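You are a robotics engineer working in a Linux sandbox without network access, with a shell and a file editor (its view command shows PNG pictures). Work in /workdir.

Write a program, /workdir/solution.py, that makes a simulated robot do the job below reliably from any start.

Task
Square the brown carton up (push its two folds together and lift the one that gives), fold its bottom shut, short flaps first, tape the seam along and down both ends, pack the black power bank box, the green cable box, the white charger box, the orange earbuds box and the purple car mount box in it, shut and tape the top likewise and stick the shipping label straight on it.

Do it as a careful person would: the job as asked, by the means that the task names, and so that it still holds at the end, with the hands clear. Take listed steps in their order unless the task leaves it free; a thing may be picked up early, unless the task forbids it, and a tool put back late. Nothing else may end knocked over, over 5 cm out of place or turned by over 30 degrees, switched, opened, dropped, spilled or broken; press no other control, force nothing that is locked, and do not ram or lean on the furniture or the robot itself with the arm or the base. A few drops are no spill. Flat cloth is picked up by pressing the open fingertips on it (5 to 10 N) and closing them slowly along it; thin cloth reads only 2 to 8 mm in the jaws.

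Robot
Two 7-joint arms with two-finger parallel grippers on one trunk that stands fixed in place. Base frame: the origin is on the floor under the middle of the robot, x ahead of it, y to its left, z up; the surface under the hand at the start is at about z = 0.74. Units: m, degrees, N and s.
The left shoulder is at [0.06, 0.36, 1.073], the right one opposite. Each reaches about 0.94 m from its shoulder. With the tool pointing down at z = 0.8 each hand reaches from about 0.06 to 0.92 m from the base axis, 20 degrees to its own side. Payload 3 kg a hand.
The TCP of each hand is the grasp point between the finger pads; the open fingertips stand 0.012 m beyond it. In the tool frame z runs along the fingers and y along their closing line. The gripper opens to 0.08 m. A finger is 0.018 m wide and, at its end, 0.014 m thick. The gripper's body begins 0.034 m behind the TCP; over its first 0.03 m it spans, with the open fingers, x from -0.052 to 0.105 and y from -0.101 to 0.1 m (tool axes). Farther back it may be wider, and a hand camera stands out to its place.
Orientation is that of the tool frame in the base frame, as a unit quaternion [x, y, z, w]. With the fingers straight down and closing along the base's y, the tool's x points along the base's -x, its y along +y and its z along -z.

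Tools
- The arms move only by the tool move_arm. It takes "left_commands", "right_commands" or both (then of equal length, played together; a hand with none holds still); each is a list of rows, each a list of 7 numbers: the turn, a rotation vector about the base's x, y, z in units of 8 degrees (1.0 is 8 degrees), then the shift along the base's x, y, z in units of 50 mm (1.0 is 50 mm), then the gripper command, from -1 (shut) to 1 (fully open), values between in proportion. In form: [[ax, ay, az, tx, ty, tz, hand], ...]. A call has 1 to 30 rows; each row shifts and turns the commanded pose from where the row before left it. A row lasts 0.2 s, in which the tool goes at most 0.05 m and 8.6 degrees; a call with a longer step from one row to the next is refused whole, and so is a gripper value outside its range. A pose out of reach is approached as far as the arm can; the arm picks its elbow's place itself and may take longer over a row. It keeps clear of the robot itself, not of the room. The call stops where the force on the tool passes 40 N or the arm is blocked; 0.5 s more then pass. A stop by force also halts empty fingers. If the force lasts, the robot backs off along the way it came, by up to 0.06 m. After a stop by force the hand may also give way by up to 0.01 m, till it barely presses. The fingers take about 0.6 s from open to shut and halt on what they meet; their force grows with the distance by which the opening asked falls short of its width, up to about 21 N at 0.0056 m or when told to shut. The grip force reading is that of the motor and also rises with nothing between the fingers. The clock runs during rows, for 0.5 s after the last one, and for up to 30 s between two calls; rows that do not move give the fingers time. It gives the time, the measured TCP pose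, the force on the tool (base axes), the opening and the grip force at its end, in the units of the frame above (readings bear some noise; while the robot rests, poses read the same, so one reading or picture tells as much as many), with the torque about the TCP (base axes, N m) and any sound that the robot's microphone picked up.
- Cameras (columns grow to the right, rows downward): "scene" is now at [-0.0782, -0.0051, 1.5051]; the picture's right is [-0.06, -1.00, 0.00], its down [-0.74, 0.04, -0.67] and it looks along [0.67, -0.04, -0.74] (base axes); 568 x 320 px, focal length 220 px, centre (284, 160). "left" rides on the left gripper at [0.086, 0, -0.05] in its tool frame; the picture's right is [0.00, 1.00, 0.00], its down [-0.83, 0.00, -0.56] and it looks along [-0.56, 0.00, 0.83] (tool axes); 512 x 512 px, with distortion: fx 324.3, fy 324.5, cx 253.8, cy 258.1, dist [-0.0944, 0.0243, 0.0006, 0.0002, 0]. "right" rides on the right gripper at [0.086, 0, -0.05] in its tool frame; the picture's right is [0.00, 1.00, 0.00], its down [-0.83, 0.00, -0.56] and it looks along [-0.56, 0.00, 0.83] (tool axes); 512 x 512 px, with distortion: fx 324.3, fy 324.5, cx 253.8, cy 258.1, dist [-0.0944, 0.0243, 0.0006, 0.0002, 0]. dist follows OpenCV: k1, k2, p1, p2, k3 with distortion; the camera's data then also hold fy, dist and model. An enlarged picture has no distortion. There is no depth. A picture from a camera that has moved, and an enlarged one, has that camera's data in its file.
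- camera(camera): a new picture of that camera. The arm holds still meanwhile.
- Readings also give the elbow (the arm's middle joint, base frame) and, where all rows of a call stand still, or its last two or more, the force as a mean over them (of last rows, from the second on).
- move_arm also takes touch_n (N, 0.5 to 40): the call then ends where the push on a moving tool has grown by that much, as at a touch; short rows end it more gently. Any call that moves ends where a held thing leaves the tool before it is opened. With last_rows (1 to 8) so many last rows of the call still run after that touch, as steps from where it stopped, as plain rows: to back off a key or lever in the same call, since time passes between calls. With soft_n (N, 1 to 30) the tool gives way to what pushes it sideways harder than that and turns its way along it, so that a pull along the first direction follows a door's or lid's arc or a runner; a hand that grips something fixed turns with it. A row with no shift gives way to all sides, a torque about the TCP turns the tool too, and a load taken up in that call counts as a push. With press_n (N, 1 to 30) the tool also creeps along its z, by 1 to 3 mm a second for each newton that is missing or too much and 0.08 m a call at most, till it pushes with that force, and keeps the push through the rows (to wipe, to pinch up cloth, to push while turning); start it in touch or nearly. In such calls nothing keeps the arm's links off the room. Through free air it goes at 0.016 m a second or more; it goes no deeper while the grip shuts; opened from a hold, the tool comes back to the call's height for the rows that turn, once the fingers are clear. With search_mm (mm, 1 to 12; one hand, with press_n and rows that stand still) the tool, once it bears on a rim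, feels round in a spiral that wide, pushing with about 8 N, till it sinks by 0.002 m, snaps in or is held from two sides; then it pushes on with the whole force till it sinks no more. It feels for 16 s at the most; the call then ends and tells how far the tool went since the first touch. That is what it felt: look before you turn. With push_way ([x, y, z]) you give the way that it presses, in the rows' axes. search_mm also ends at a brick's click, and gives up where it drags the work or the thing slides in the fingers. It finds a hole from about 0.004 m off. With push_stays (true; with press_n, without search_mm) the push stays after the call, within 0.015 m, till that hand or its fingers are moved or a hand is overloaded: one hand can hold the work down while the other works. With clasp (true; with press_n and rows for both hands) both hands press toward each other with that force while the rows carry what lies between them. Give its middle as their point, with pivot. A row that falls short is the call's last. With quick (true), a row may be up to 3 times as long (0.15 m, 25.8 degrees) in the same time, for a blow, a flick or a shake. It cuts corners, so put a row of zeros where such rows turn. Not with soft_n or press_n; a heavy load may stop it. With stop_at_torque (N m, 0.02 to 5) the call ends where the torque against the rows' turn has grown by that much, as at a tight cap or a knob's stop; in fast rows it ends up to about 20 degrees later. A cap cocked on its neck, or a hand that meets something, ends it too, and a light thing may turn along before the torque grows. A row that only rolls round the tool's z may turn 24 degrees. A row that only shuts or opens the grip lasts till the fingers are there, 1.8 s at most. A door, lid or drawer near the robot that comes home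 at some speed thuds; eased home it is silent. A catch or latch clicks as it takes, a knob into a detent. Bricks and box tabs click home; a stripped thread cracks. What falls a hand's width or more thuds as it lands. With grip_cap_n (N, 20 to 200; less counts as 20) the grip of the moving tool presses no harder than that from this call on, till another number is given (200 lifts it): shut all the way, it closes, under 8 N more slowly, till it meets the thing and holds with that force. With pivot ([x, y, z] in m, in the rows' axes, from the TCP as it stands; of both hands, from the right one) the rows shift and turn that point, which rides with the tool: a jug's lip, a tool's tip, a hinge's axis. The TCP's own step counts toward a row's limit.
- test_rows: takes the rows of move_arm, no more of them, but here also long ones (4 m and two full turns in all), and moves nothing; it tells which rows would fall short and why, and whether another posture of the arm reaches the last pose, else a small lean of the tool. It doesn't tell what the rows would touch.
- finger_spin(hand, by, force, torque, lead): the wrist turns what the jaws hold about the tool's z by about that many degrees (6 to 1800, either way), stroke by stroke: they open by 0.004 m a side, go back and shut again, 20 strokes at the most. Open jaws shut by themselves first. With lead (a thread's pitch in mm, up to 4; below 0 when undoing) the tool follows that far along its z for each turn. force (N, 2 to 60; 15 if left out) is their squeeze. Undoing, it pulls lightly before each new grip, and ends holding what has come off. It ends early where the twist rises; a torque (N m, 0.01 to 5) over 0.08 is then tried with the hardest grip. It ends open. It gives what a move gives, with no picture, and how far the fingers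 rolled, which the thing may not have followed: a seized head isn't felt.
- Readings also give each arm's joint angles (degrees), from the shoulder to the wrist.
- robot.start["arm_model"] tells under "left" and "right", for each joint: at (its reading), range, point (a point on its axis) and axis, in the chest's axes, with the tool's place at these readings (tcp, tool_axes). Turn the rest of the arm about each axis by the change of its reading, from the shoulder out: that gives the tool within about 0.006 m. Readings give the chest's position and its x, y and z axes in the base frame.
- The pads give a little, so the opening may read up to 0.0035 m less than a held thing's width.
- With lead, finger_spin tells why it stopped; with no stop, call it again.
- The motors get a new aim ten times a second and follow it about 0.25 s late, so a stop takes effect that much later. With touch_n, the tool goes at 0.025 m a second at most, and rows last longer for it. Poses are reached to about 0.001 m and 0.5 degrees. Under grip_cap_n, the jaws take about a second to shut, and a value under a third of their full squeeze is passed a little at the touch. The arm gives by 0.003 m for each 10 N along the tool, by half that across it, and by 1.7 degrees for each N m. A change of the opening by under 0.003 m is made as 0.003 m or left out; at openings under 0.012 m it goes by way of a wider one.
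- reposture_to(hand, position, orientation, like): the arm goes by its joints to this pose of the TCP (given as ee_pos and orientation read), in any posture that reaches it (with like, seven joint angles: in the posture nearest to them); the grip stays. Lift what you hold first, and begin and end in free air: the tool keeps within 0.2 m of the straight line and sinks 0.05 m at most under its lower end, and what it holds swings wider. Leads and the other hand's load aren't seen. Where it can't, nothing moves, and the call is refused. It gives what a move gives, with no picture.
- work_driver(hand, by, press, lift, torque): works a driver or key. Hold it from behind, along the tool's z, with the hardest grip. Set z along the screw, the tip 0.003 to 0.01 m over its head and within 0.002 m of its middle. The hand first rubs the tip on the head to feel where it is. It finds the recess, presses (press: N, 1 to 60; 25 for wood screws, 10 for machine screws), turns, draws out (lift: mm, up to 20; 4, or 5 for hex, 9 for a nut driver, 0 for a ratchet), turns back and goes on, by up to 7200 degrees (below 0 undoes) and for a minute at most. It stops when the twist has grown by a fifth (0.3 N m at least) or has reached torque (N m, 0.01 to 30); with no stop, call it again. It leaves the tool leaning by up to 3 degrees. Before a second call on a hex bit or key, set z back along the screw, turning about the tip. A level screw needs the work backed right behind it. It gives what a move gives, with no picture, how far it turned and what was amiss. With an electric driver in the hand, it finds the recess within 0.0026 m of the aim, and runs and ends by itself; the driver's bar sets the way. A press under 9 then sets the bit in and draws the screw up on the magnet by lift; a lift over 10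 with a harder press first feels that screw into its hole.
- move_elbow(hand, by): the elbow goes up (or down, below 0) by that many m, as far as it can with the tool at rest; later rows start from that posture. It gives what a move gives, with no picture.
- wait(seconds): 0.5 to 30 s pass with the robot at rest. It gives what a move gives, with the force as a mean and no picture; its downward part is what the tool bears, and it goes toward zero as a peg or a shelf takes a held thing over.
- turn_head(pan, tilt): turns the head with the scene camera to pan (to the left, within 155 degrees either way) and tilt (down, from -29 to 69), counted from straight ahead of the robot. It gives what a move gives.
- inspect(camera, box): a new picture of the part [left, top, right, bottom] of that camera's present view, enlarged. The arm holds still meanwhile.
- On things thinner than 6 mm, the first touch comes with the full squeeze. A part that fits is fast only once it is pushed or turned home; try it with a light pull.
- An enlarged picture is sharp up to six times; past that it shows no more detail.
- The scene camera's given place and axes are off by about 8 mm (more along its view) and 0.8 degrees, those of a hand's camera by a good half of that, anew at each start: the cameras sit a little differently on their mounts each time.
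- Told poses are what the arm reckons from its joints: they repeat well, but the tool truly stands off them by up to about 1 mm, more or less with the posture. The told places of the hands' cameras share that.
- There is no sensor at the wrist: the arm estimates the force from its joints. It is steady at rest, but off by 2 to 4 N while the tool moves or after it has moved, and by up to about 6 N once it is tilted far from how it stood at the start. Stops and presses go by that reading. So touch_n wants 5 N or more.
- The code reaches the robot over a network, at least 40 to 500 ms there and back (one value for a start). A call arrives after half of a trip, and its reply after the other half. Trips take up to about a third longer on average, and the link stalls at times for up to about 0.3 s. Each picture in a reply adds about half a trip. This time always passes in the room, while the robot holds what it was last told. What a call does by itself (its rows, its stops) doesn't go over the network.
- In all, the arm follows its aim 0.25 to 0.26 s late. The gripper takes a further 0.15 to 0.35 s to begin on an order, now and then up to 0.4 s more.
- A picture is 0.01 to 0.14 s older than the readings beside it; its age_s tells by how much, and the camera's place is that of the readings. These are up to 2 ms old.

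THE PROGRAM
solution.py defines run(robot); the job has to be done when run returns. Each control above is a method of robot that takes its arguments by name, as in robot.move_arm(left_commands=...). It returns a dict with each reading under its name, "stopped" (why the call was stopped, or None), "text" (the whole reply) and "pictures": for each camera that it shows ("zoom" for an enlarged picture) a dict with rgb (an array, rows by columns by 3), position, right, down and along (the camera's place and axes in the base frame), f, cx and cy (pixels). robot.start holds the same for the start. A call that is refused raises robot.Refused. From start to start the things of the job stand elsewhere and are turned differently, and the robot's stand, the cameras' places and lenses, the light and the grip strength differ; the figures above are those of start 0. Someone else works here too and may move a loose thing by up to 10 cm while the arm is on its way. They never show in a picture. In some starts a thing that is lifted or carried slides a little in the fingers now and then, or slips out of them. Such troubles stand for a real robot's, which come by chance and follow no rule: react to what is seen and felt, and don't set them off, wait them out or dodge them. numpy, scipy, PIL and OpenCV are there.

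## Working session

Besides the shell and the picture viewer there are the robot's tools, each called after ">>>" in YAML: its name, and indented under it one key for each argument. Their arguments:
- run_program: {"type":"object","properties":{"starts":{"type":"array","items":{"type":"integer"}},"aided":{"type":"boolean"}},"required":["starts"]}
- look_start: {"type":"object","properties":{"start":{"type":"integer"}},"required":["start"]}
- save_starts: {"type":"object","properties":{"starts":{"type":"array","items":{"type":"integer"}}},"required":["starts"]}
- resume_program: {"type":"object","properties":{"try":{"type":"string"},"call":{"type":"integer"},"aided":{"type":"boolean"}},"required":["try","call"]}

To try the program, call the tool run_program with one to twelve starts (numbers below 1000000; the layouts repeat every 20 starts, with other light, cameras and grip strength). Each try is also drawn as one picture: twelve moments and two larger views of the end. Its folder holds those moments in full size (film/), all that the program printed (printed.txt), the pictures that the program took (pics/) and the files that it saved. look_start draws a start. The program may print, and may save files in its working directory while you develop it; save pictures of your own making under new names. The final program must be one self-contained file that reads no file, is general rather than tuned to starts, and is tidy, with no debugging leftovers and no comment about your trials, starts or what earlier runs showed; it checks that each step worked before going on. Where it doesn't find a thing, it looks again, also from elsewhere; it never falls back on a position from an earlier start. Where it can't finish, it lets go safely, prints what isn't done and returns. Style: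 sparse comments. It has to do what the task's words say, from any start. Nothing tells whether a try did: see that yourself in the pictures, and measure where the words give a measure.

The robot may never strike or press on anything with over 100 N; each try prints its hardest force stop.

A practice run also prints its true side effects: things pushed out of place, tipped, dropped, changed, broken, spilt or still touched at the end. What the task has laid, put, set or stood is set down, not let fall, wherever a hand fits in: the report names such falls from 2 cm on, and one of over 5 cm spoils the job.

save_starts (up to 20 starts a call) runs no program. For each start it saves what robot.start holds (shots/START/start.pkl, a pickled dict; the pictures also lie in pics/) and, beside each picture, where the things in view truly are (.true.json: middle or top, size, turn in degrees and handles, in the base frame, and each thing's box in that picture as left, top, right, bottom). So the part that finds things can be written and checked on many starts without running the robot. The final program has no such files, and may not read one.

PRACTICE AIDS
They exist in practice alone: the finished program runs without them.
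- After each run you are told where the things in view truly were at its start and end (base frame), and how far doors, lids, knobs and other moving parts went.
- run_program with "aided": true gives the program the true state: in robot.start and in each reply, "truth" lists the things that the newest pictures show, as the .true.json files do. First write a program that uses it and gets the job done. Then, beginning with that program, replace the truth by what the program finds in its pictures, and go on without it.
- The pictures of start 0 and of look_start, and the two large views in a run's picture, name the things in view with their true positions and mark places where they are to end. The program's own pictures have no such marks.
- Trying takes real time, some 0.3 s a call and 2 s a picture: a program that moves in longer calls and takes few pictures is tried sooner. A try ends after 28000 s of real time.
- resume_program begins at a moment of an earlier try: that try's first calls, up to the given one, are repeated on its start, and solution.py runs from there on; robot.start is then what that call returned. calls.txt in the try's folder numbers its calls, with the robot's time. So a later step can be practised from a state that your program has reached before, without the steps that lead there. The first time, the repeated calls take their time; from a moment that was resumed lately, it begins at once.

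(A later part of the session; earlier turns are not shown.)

```bash
cd /workdir; ls; wc -l dev/*.py; cat solution.py
```

```text
dev
pics
runs
shots
solution.py
start0
tmp
   28 dev/base0.py
  241 dev/core.py
  463 dev/job.py
  106 dev/job_old.py
   19 dev/mont.py
   23 dev/vis0.py
  880 total
import sys; sys.path.insert(0,'/workdir/dev')
from job import *
def run(robot):
    Job(robot).chain()
```

```bash
cd /workdir; cat dev/core.py
```

```text
import pickle, time
import numpy as np
from scipy.spatial.transform import Rotation
from PIL import Image

TABLE = 0.74
HANDS = ('left', 'right')
X, Y, Z = np.eye(3)

def unit(v):
    v = np.asarray(v, float)
    return v / np.linalg.norm(v)

def turn(axis, degrees):
    return Rotation.from_rotvec(unit(axis) * np.radians(degrees)).as_matrix()

def rotvec(R):
    return Rotation.from_matrix(R).as_rotvec(degrees=True)

def pose(p=(0, 0, 0), R=np.eye(3)):
    T = np.eye(4)
    T[:3, :3], T[:3, 3] = R, p
    return T

def aim(z, x):
    """Tool axes with the fingers along z and the camera's side toward x."""
    z = unit(z)
    x = unit(np.asarray(x, float) - z * np.dot(x, z))
    return np.column_stack([x, np.cross(z, x), z])

def at(T, p):
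    return np.asarray(p, float) @ T[:3, :3].T + T[:3, 3]

def shifted(T, d):
    return pose(T[:3, 3] + d, T[:3, :3])

def about(point, axis, degrees):
    R = turn(axis, degrees)
    return pose(point - R @ point, R)

sind, cosd = (lambda a: np.sin(np.radians(a))), (lambda a: np.cos(np.radians(a)))
inv = np.linalg.inv
DOWN = aim(-Z, -X)

class Stuck(Exception):
    pass

class Arm:
    REST = np.array([0, 15, 15, 120, 20, 65, -45.])
    WEIGHT = np.array([1, 0.3, 1.5, 0.2, 0.35, 0.5, 0.1])

    def __init__(self, model, chest):
        self.zero, self.range = np.array(model['at']), np.array(model['range'])
        self.points = at(chest, model['point'])
        self.axes = [chest[:3, :3] @ unit(a) for a in model['axis']]
        self.tool = chest @ pose(model['tcp'], Rotation.from_matrix(np.array(model['tool_axes']).T).as_matrix())

    def chain(self, q):
        T, points, axes = np.eye(4), [], []
        for p, a, d in zip(self.points, self.axes, q - self.zero):
            points.append(at(T, p))
            axes.append(T[:3, :3] @ a)
            T = T @ about(p, a, d)
        return T @ self.tool, np.array(points), np.array(axes)

    def solve(self, goal, seed, steps=60):
        q = np.array(seed, float)
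        for _ in range(steps):
            T, points, axes = self.chain(q)
            miss = np.r_[goal[:3, 3] - T[:3, 3], 0.2 * np.radians(rotvec(goal[:3, :3] @ T[:3, :3].T))]
            J = np.vstack([np.cross(axes, T[:3, 3] - points).T, 0.2 * axes.T])
            free = np.linalg.svd(J)[2][-1]
            step = J.T @ np.linalg.solve(J @ J.T + 2e-4 * np.eye(6), miss)
            step += 0.5 * free * (free @ (self.WEIGHT * np.radians(self.REST - q)))
            q = np.clip(q + np.degrees(step) * min(1, 0.4 / np.abs(step).max()), self.range[:, 0] + 3, self.range[:, 1] - 3)
            if np.abs(step).max() < 2e-3:
                break
        return q, np.linalg.norm(miss)

    def posture(self, goal):
        tries = [self.solve(goal, [0, 20, 20, 120, bend, 65, roll]) for bend in (10, 70) for roll in (-150, -45, 60)]
        return min(tries, key=lambda t: 1e7 * max(t[1] - 0.002, 0) + self.WEIGHT @ (t[0] - self.REST) ** 2)

class Rig:
    def __init__(self, robot):
        self.robot, self.now = robot, robot.start
        self.cmd = {h: self.tcp(h) for h in HANDS}
        self.opening = {h: 0.08 for h in HANDS}
        self.calls = 0
        self.truth = {}
        self.verbose = True
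        self.model()
        self.note(robot.start)

    def model(self):
        s = self.robot.start
        if 'arm_model' not in s:
            s = pickle.load(open('/workdir/shots/0/start.pkl', 'rb'))
        chest = pose(s['chest position'], np.array(s['chest axes']).T)
        self.arms = {h: Arm(s['arm_model'][h], chest) for h in HANDS}

    def swing(self, h, goal, over=None):
        """Poses up to a height, across while the wrist turns as its joints would, and down to the goal."""
        arm, begin = self.arms[h], self.cmd[h]
        q0 = np.array(self.now[h + '_joint angles'])
        q1, miss = arm.posture(goal)
        if miss > 0.01:
            raise Stuck(f'a pose is out of the {h} arm\'s reach')
        a, b = begin[:3, 3].copy(), goal[:3, 3].copy()
        a[2], b[2] = max(a[2], over or 0), max(b[2], over or 0)
        way = [pose(a + t * (b - a), arm.chain(q0 + t * (q1 - q0))[0][:3, :3]) for t in np.arange(1, 6) / 6]
        return [pose(a, begin[:3, :3])] + way + [pose(b, goal[:3, :3]), goal]

    def go(self, left=None, right=None, over=None, **opts):
        return self.move(*[None if T is None else self.swing(h, T, over) for h, T in zip(HANDS, (left, right))], **opts)

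    def repose(self, h, T, like):
        q, miss = self.arms[h].solve(T, like)
        self.call('reposture_to', hand=h, position=T[:3, 3].tolist(), orientation=Rotation.from_matrix(T[:3, :3]).as_quat().tolist(), like=q.tolist())
        self.cmd[h] = T
        print(f"#{self.calls} t{self.now['time']:.0f} repose", np.round(q).astype(int).tolist(), round(miss, 4), np.round(self.tcp(h)[:3, 3] - T[:3, 3], 4), self.now['stopped']); self.joints()

    def note(self, r):
        for t in r.get('truth') or []:
            self.truth[t['name']] = dict(t, call=self.calls)

    def call(self, name, **kw):
        r = getattr(self.robot, name)(**kw)
        self.calls += 1
        if 'left_ee_pos' in r:
            self.now = r
        self.note(r)
        return r

    def tcp(self, h):
        return pose(self.now[h + '_ee_pos'], Rotation.from_quat(self.now[h + '_orientation']).as_matrix())

    def force(self, h):
        return np.array(self.now[h + '_contact_force'])

    def gap(self, h):
        return self.now[h + '_finger_gap']

    def move(self, left=None, right=None, speed=0.22, spin=38, grip=None, rest=0, tag='', **opts):
        ways = {h: (w if isinstance(w, list) else [w]) for h, w in zip(HANDS, (left, right)) if w is not None}
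        self.opening.update(grip or {})
        for h in grip or {}:
            ways.setdefault(h, [self.cmd[h]])
        count = max(map(len, ways.values()))
        rows, ends = {h: [] for h in ways}, {h: [] for h in ways}
        last = {h: self.cmd[h] for h in ways}
        for i in range(count):
            goal = {h: w[min(i, len(w) - 1)] for h, w in ways.items()}
            step = {h: (goal[h][:3, 3] - last[h][:3, 3], rotvec(goal[h][:3, :3] @ last[h][:3, :3].T)) for h in ways}
            n = max(int(np.ceil(max(np.linalg.norm(d) / speed, np.linalg.norm(w) / spin, 0.01) / 0.2 - 1e-6)) for d, w in step.values())
            for h, (d, w) in step.items():
                rows[h] += [[*(w / n / 8), *(d / n / 0.05), self.opening[h] / 0.04 - 1]] * n
            last = goal
        for h in ways:
            rows[h] += [[0.0] * 6 + [self.opening[h] / 0.04 - 1]] * rest
        total = len(next(iter(rows.values())))
        for k in range(0, total, 30):
            r = self.call('move_arm', **{h + '_commands': [[float(v) for v in row] for row in rows[h][k:k + 30]] for h in ways}, **opts)
            short = [k for k in r if 'out of reach' in k]
            if r['stopped'] or short:
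                break
        for h in ways:
            self.cmd[h] = self.tcp(h) if r['stopped'] or short or 'press_n' in opts else last[h]
        if self.verbose:
            o = f"#{self.calls} t{r['time']:.0f} {tag}"
            for h in ways:
                T = self.tcp(h)
                e = np.round((T[:3, 3] - last[h][:3, 3]) * 1000).astype(int)
                o += f" | {h[0]} {np.round(T[:3, 3], 3).tolist()} e{e.tolist()} {np.linalg.norm(rotvec(T[:3, :3] @ last[h][:3, :3].T)):.0f}d F{self.force(h).tolist()} g{self.gap(h) * 1000:.1f}/{self.now[h + '_grasp_force']:.0f}"
            extra = {k: str(v)[:90] for k, v in r.items() if not k.startswith(('left_', 'right_', 'chest', 'head', 'left joints', 'right joints', 'stopped in', 'stops so')) and k not in ('time', 'text', 'pictures', 'truth') and v}
            print(o, extra or '')
        if short:
            self.joints()
            raise Stuck(r[short[0]])
        if r['stopped'] and 'touch_n' not in opts and self.strict:
            self.joints()
            raise Stuck(r['stopped'])
        return r['stopped']

    strict = True

    def grip(self, rest=0, **openings):
        return self.move(grip=openings, rest=rest)

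    def sync(self):
        self.call('wait', seconds=0.5)
        self.cmd = {h: self.tcp(h) for h in HANDS}

    def joints(self):
        print('   joints', *[np.round(self.now[h + '_joint angles']).astype(int).tolist() for h in HANDS])

    def shot(self, cam, name=None, box=None):
        r = self.call('camera', camera=cam) if box is None else self.call('inspect', camera=cam, box=[int(b) for b in box])
        p = list(r['pictures'].values())[0]
        if name:
            Image.fromarray(p['rgb']).save(name + '.png')
        return p

    def lookpose(self, cam, target, down):
        cam = np.array(cam, float); a = unit(np.array(target) - cam)
        dn = unit(np.array(down, float) - a * (np.dot(down, a))); r = np.cross(dn, a)
        R = np.array([r, dn, a]).T @ np.array([[0, 1, 0], [-.827, 0, -.562], [-.562, 0, .827]])
        R = Rotation.from_matrix(R).as_matrix()
        return pose(cam - R @ [0.086, 0, -0.05], R)

    def peek(self, name, centre, half=0.25):
        from vis0 import project
        cam = self.robot.start['pictures'].get('scene') if not hasattr(self, 'scene') else self.scene
        self.scene = {k: v for k, v in cam.items() if k != 'rgb'}
        c = project(cam, centre); s = half * cam['f'] / np.linalg.norm(centre - cam['position'])
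        return self.shot('scene', name, [max(0, c[0] - s * 1.775), max(0, c[1] - s), min(568, c[0] + s * 1.775), min(320, c[1] + s)])

    def carton(self):
        o = ''
        for n, t in self.truth.items():
            if n.startswith('brown') and t['call'] == self.calls:
                s = ''.join(w[0] for w in n.split()[2:]) if 'back' not in n else 'B' + ''.join(w[0] for w in n.split()[3:])
                o += f" {s}={t['now']:.0f}" if 'now' in t else f" [{s} {t.get('centre', t.get('top'))} y{t.get('yaw')} t{t.get('tilt')}]"
        print('   carton', o)

    def save(self, name):
        pickle.dump({k: v for k, v in self.__dict__.items() if k not in ('robot', 'arms')}, open(f'ck_{name}.pkl', 'wb'))
        print(f'== checkpoint {name} call {self.calls}')

    def load(self, run, name):
        self.__dict__.update(pickle.load(open(f'/workdir/runs/{run}/ck_{name}.pkl', 'rb')))

def true_gun(b):
    t = b.truth['red tape gun']; T = b.tcp('right')
    c, h = np.array(t['centre']), np.array(t['handles'][0])
    v = T[:3, 1] * b.__dict__.get('vsign', 1)
    u = unit(c - h - 0.0164 * v); v = unit(v - u * (u @ v))
    G = pose(c, np.column_stack([u, v, np.cross(u, v)]))
    g = inv(G) @ T
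    print('   grasp in gun', np.round(g[:3, 3], 4), 'droop', round(np.degrees(np.arcsin(g[0, 2])), 1), 'twist', round(np.degrees(np.arcsin(g[0, 1])), 1), 'roller', np.round(at(G, [0.1415, -0.0505, 0]), 3), t['tilt'], t['call'] == b.calls)
    return g
```

```bash
cd /workdir; sed -n 1,240p dev/job.py
```

```text
import sys
from core import *
from vis0 import project

ROLLER = np.array([0.1415, -0.0505, 0])
HALF = np.array([0.1138, 0.0787])
SKEW = -10

def yaw_of(T):
    return np.degrees(np.arctan2(T[1, 0], T[0, 0]))

def flat(x, y, z, yaw):
    return pose([x, y, z], turn(Z, yaw))

def between(A, B, t):
    return pose(A[:3, 3] + t * (B[:3, 3] - A[:3, 3]), Rotation.from_rotvec(t * rotvec(B[:3, :3] @ A[:3, :3].T), degrees=True).as_matrix() @ A[:3, :3])

# name: width, length, height, roll at the release, height of what it is laid on
BOXES = {'black power bank box': (0.056, 0.1, 0.028, 22, 0), 'green cable box': (0.042, 0.1, 0.024, -18, 0.008),
         'white charger box': (0.052, 0.07, 0.034, 0, -0.003), 'orange earbuds box': (0.052, 0.052, 0.03, 22, 0.03),
         'purple car mount box': (0.05, 0.062, 0.034, 0, 0.03)}
PITCH = 27

class Job(Rig):
    held = np.array([-0.033, -0.0165, 0.0065])
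    droop = 21.5
    spy = False

    def sounds(self):
        return str(self.now.get('heard') or '')

    def look(self, name=None, half=0.2):
        self.peek(name, self.K[:3, 3], half)
        self.carton()

    def record(self, tag, cams=('scene', 'left', 'right'), centre=None, half=0.17):
        pics, first = [], self.calls
        for cam in cams:
            if isinstance(cam, str):
                p = dict(self.peek(None, self.K[:3, 3] if centre is None else centre, half) if cam == 'scene' else self.shot(cam))
            p['cam'], p['tcp'] = cam, np.eye(4) if cam == 'scene' else self.tcp(cam)
            pics.append(p)
        state = dict(tag=tag, pics=pics, truth={n: t for n, t in self.truth.items() if t['call'] > first}, K=self.__dict__.get('K'), tcp={h: self.tcp(h) for h in HANDS},
                     joints={h: self.now[h + '_joint angles'] for h in HANDS}, gap={h: self.gap(h) for h in HANDS})
        pickle.dump(state, open(f'rec_{first:03d}_{tag}.pkl', 'wb'))
        return state['truth']

    def locate(self, z=None):
        seen = self.record(sys._getframe(1).f_code.co_name); self.carton()
        t = self.truth['brown carton inside']
        old = self.K
        if 'brown carton inside' in seen:
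            self.K = flat(*t['top'][:2], z or old[2, 3], (t['yaw'] + 90) % 180 - 90)
        elif 'brown carton' in seen:
            t = seen['brown carton']; yaw = (t['yaw'] + 90) % 180 - 90
            F = flat(*t['centre'][:2], z or old[2, 3], yaw)
            self.K = F @ pose([0, -0.076 * np.sign((inv(old) @ F)[1, 3]), 0])
        self.flaps = {}
        for n, f in self.truth.items():
            if n.endswith('flap') and ('back' in n or 'front' in n):
                c = at(inv(self.K), f.get('centre', f.get('top')))
                if c[2] > -0.02 and f['call'] > self.calls - 4: self.flaps['left' if c[1] > 0 else 'right'] = f['now']
        print('   flaps', self.flaps, 'moved', np.round((inv(old) @ self.K)[:2, 3], 4), round(yaw_of(self.K) - yaw_of(old), 1), t['call'] == self.calls)

    def shift(self, name, old, new):
        d = np.linalg.norm((new - old)[:2, 3])
        if d > 0.004: self.events.append(f'{name} moved {d:.3f}'); print('   !!', self.events[-1])

    def local(self, T, d):
        return shifted(T, self.K[:3, :3] @ d)

    def push(self, h):
        return self.K[:3, :3].T @ np.array(self.now.get(h + '_mean force', self.now[h + '_contact_force']))

    def pairs(self, make, *way, **opts):
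        return self.move(*[[make(s, *w) for w in way] for s in (1, -1)], tag=str([w for w in way[-1] if np.ndim(w) == 0]), **opts)

    def survey(self):
        def view(s, x, y, z, yaw, pitch): return pose([x, s * y, z], turn(Z, -s * yaw) @ turn(Y, pitch) @ DOWN)
        self.pairs(view, (0.38, 0.45, 1.15, 0, 0)); self.record('survey', HANDS)
        for c in ([0.6, 0.25, 0.76], [0.6, -0.25, 0.76], [0.85, 0.05, 0.85]):
            self.record('survey', ['scene'], np.array(c), 0.2)
        for v in [(0.58, 0.33, 1.07, 170, 15), (0.55, 0.3, 1.05, 90, 25), (0.5, 0.3, 1.05, 45, -15), (0.52, 0.3, 1.05, 0, 25), (0.38, 0.2, 1.15, 0, 0)]:
            self.go(view(1, *v), view(-1, *v)); self.record('survey', HANDS)
        t = self.truth
        self.edge = 0.28 + 0.05 * round((t['black power bank box']['centre'][0] - 0.39) / 0.05)
        self.side = 0.05 * round((t['black power bank box']['centre'][1] - 0.25) / 0.05)
        self.G = flat(*t['red tape gun']['centre'], t['red tape gun']['yaw'])
        self.C = flat(*t['brown carton']['centre'][:2], TABLE, t['brown carton']['yaw'] + 90)
        self.lane = np.clip(0, self.side - 0.08, self.side - 0.02)
        print('edge', self.edge, 'side', self.side)

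    def centre_blank(self):
        def press(s, C, z): return C @ pose([0, -0.075 + s * 0.12, z + 0.0235 - 0.0015 * s], aim(-Z, s * Y))
        C, goal = self.C, flat(self.edge + 0.13, self.side + 0.045, TABLE, 0)
        self.go(*[press(s, C, 0.1) for s in (1, -1)], over=0.95, grip=dict(left=0.04, right=0.04))
        self.K = C; self.record('blank', half=0.22); t = self.truth['brown carton']
        old, C = C, flat(*t['centre'][:2], TABLE, t['yaw'] + 90); self.shift('blank', old, C)
        self.pairs(press, (C, 0.05))
        self.pairs(press, (C, 0.008), speed=0.1)
        self.pairs(press, (C, -0.003), speed=0.03, rest=2)
        self.pairs(press, *[(between(C, goal, t), -0.003) for t in (0.25, 0.5, 0.75, 1)], speed=0.06, rest=1)
        self.pairs(press, (goal, 0.1))
        self.K = goal; self.record('blank', half=0.22)
        t = self.truth['brown carton']
        self.C = flat(*t['centre'][:2], TABLE, t['yaw'] + 90)
        print('   off', np.round((inv(goal) @ self.C)[:2, 3], 4), t['yaw'] + 90, t['call'] == self.calls)

    def open_blank(self):
        C = self.C
        def folds(s, opened, rolled, slid=0, out=0, up=0):
            crease = np.array([-0.01, -0.108 + 0.127 * slid, 0])
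            if s > 0:
                p, tilt, deep = [0, 0.218 * cosd(rolled), 0.218 * sind(rolled) + 0.004], max(0, opened - rolled - 37), 0.0095
            else:
                p, deep = [0, -0.149 * cosd(opened - rolled), 0.149 * sind(opened - rolled) + 0.003], 0.011
                tilt = np.interp(opened, [10, 30], [-6, 0]) + max(0, rolled - 35)
                deep = np.interp(opened, [14, 45], [0.0115, 0.006])
            return C @ pose(crease + p + [0, s * out, up], turn(X, -s * tilt) @ aim(-Z, s * Y)) @ pose([0.009, 0, -deep])
        self.pairs(folds, (0, 0, 0, 0.008, 0.07), (0, 0, 0, 0.008, 0.02), speed=0.15)
        self.pairs(folds, (0, 0, 0, 0.008), (0, 0, 0, -0.001), speed=0.03, rest=1)
        self.pairs(folds, (8, 8, 0, -0.001), (14, 11, 0, -0.001), (22, 13, 0, -0.001), speed=0.04, rest=2)
        self.pairs(folds, (30, 15), (38, 17), (45, 19), (53, 22), (60, 24), speed=0.06, rest=2)
        self.pairs(folds, (70, 27), (80, 30), (90, 34), (98, 38, 0.1), (106, 43, 0.2), (114, 48, 0.3), (122, 53, 0.4), (130, 57, 0.5), (134, 60, 0.5), speed=0.07, rest=20)
        self.pairs(folds, (125, 63, 0.6), (115, 67, 0.7), (105, 71, 0.85), (96, 74, 1), (88, 76, 1), speed=0.07, rest=1)
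        self.move(shifted(self.cmd['left'], 0.05 * Y), shifted(self.cmd['right'], -0.03 * Y), speed=0.04)
        self.move([shifted(self.cmd['left'], [0, 0.04, 0.02])], [shifted(self.cmd['right'], [0, -0.01, 0.14])])
        self.K = C @ pose([0, -0.061, HALF[0]])
        self.record('tube'); self.carton()

    def clasp(self, s, frame, grasp, out):
        """A hand whose fingertips meet a long wall; grasp is (x, z, roll) in the frame."""
        x, z, roll, pitch = grasp
        return frame @ pose([x, s * (HALF[1] + out), z], turn(Y, roll) @ turn(X, s * pitch) @ aim(-s * Y, Z)) @ pose(-0.012 * Z)

    def tumble(self, begin, end, grasp, reach, lift):
        """Clasps the carton and turns it a quarter round its short axis, top away from the robot."""
        self.pairs(self.clasp, (begin, grasp, 0.005), speed=0.06)
        self.pairs(self.clasp, (begin, grasp, -0.005), speed=0.02, rest=2)
        def way(t):
            T = between(begin, end, t)
            T[2, 3] = TABLE + reach[0] * cosd(90 * t) + reach[1] * sind(90 * t) + lift
            return T @ pose(R=turn(Y, 90 * t))
        self.pairs(self.clasp, *[(way(t), grasp, -0.005) for t in np.linspace(0, 1, 13)], speed=0.1, rest=1); self.joints()
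        final = end @ pose(R=turn(Y, 90))
        self.pairs(self.clasp, (final, grasp, -0.005), speed=0.03, rest=2)
        self.pairs(self.clasp, (final, grasp, 0.035), speed=0.04)

    def stand_up(self):
        begin, grasp = self.K, (-0.005, 0.045, -90, 0)
        near = [self.clasp(1, begin, grasp, 0.11), self.clasp(-1, begin, grasp, 0.03)]
        self.move(*[[shifted(T, 0.05 * Z), T] for T in near], grip=dict(left=0.06, right=0.06)); self.joints()
        end = flat(self.edge + 0.12, self.lane, TABLE + 0.127, SKEW)
        self.tumble(begin, end, grasp, (0.114, 0.127), 0.015)
        self.K = end @ pose([0, 0, 0.05])
        self.locate()

    def end_hand(self, s, x, z):
        return self.K @ pose([-s * x, 0, z + 0.012], aim(-Z, s * Y))

    def fold_shorts(self):
        self.go(*[self.end_hand(s, 0.142, 0.096) for s in (1, -1)], over=self.K[2, 3] + 0.143, grip=dict(left=0, right=0)); self.joints()
        self.pairs(self.end_hand, (0.142, 0.058), (0.131, 0.058), speed=0.1)
        for g in (0.03, 0.055, 0.08):
            self.grip(left=g, right=g)
        self.pairs(self.end_hand, (0.121, 0.044), (0.116, 0.029), (0.116, 0.009), (0.12, 0.001), (0.127, -0.004), (0.127, -0.018), speed=0.06, rest=12)
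        self.pairs(self.end_hand, (0.127, 0.1))
        self.move(*[self.local(self.cmd[h], [0, s * 0.17, 0.02]) for h, s in zip(HANDS, (1, -1))])
        self.locate()

    def fold_longs(self):
        rest = self.flaps['right'] - 1
        def tips(z): return self.K @ pose([0, 0.04, z + 0.012], aim(-Z, Y))
        def right(a, lift=0, r=0.0725):
            off, tilt = (np.interp(a, [0, 35, 50, 60, 70, 80, 90], v) for v in ([0, 0, 0.002, 0.0036, 0.006, 0.007, 0.003], [12, 34, 38, 42, 45, 48, 50]))
            p = [0.085, r * sind(a) - off * cosd(a) - 0.077, r * cosd(a) + off * sind(a) + lift]
            return self.K @ pose(p, aim([0, sind(tilt), -cosd(tilt)], -Y)) @ pose(-0.012 * Z)
        def left(a, lift=0):
            r = np.interp(a, [50, 90], [0.0725, 0.077])
            return self.K @ pose([-0.07, 0.077 - r * sind(a), r * cosd(a) + 0.012 + lift], DOWN)
        self.move([self.local(tips(0.12), 0.13 * Y), tips(0.1)], [self.local(right(rest, 0.05), -0.1 * Y), right(rest, 0.03)], grip=dict(right=0))
        self.move([tips(0.04), tips(-0.007)], speed=0.08, rest=2)
        self.move(None, [right(a) for a in np.linspace(rest, 35, 9)], speed=0.04, rest=1)
        self.move([tips(0.01), self.local(tips(0.1), [-0.04, 0.003, 0]), self.local(tips(0.1), [-0.06, 0.12, 0.01])])
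        self.move(None, [right(a) for a in range(40, 91, 5)] + [right(90, r=0.066)], speed=0.05, rest=1); self.joints()
        self.go(self.local(left(rest, 0.03), 0.1 * Y), grip=dict(left=0))
        rest = self.flaps['left']
        self.move(left(rest, 0.03))
        self.locate()
        rest = self.flaps.get('left', rest)
        self.move([left(rest, 0.015)] + [left(a) for a in np.linspace(rest, 84, 13)] + [left(90, -0.003)], speed=0.045, rest=1)
        self.move(grip=dict(left=0.02), rest=3)
        self.move(None, [self.local(self.cmd['right'], d) for d in ([0, -0.02, 0.03], [0.0, -0.15, 0.09])], speed=0.15)
        self.locate()

    def in_hand(self, droop=None):
        return pose(self.held, turn(Y, -(self.droop if droop is None else droop)) @ DOWN)

    def gun(self, x, z, lean, twist=0, yaw=0, frame=None, droop=None):
        R = turn(Z, yaw) @ np.column_stack([-Z, X, -Y]) @ turn(Z, -lean)
        return (self.K if frame is None else frame) @ pose([x, 0, z], R) @ pose(-ROLLER) @ about(self.held, Z, -twist) @ self.in_hand(droop)

    def roll(self, *way, speed=0.03, spin=20, say=True, **opts):
        self.verbose = False
        self.move(right=[self.gun(*w) for w in way], speed=speed, spin=spin, rest=3, **opts)
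        self.verbose = True
        F, heard = self.push('right'), self.sounds()
        o = f"#{self.calls} {np.round(way[-1], 4).tolist()} F{np.round(F, 1).tolist()} M{self.now['right_moment'][1]} g{self.gap('right') * 1000:.1f} {heard} {self.now['stopped'] or ''}{self.now.get('hardest press of base, trunk or arm so far', '')}"
        if say and self.spy:
            self.shot('right'); t = self.truth['red tape gun']; T = self.tcp('right')
            c, h = np.array(t['centre']), np.array(t['handles'][0]); v = T[:3, 1]
            u = unit(c - h - 0.0164 * v); v = unit(v - u * (u @ v)); G = pose(c, np.column_stack([u, v, np.cross(u, v)])); g = inv(G) @ T
            o += f" true {np.round(at(inv(self.K) @ G, ROLLER), 4).tolist()} tw{np.degrees(np.arcsin(g[0, 1])):.1f} dr{np.degrees(np.arcsin(g[0, 2])):.1f} u{g[0, 3]:.4f}"
        print(o)
        return heard

    def see_gun(self):
        self.record('inhand', ['scene', 'right'], at(self.tcp('right') @ inv(self.in_hand()), [0, 0, 0]), 0.19); g = true_gun(self)
        self.held, self.droop = g[:3, 3], np.degrees(np.arcsin(g[0, 2]))

    def take_gun(self):
        G = self.G
        self.held, self.droop = np.array([-0.033, -0.0165, 0.006]), -9
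        level = G @ self.in_hand()
        grasp = G @ pose(self.held, turn(X, -10) @ self.in_hand()[:3, :3])
        self.go(right=shifted(grasp, 0.1 * Z), over=self.K[2, 3] + 0.1, grip=dict(right=0.055))
        self.record('gun', ['scene', 'right'], G[:3, 3]); t = self.truth['red tape gun']
        self.G = flat(*t['centre'], t['yaw']); self.shift('gun', G, self.G)
        grasp, level, G = self.G @ inv(G) @ grasp, self.G @ inv(G) @ level, self.G
        self.move(right=[shifted(grasp, 0.08 * Z), grasp], speed=0.1)
        self.move(grip=dict(right=0), rest=5, grip_cap_n=22)
        self.move(right=shifted(level, 0.1 * Z), speed=0.06, rest=1)
        self.move(right=shifted(level, 0.24 * Z))
        spot = flat(np.clip(G[0, 3], 0.52, 0.6), G[1, 3] - 0.02, TABLE, -45)
        def stand(z, droop): return self.gun(0, 0, -10, frame=spot @ pose(z * Z, turn(X, -22)), droop=droop)
        self.go(right=stand(0.08, 0)); self.joints()
        self.see_gun()
        if self.droop > -6:
            self.move(right=stand(0.03, self.droop), speed=0.1)
            self.move(right=stand(0.017, self.droop), speed=0.03, rest=2)
```

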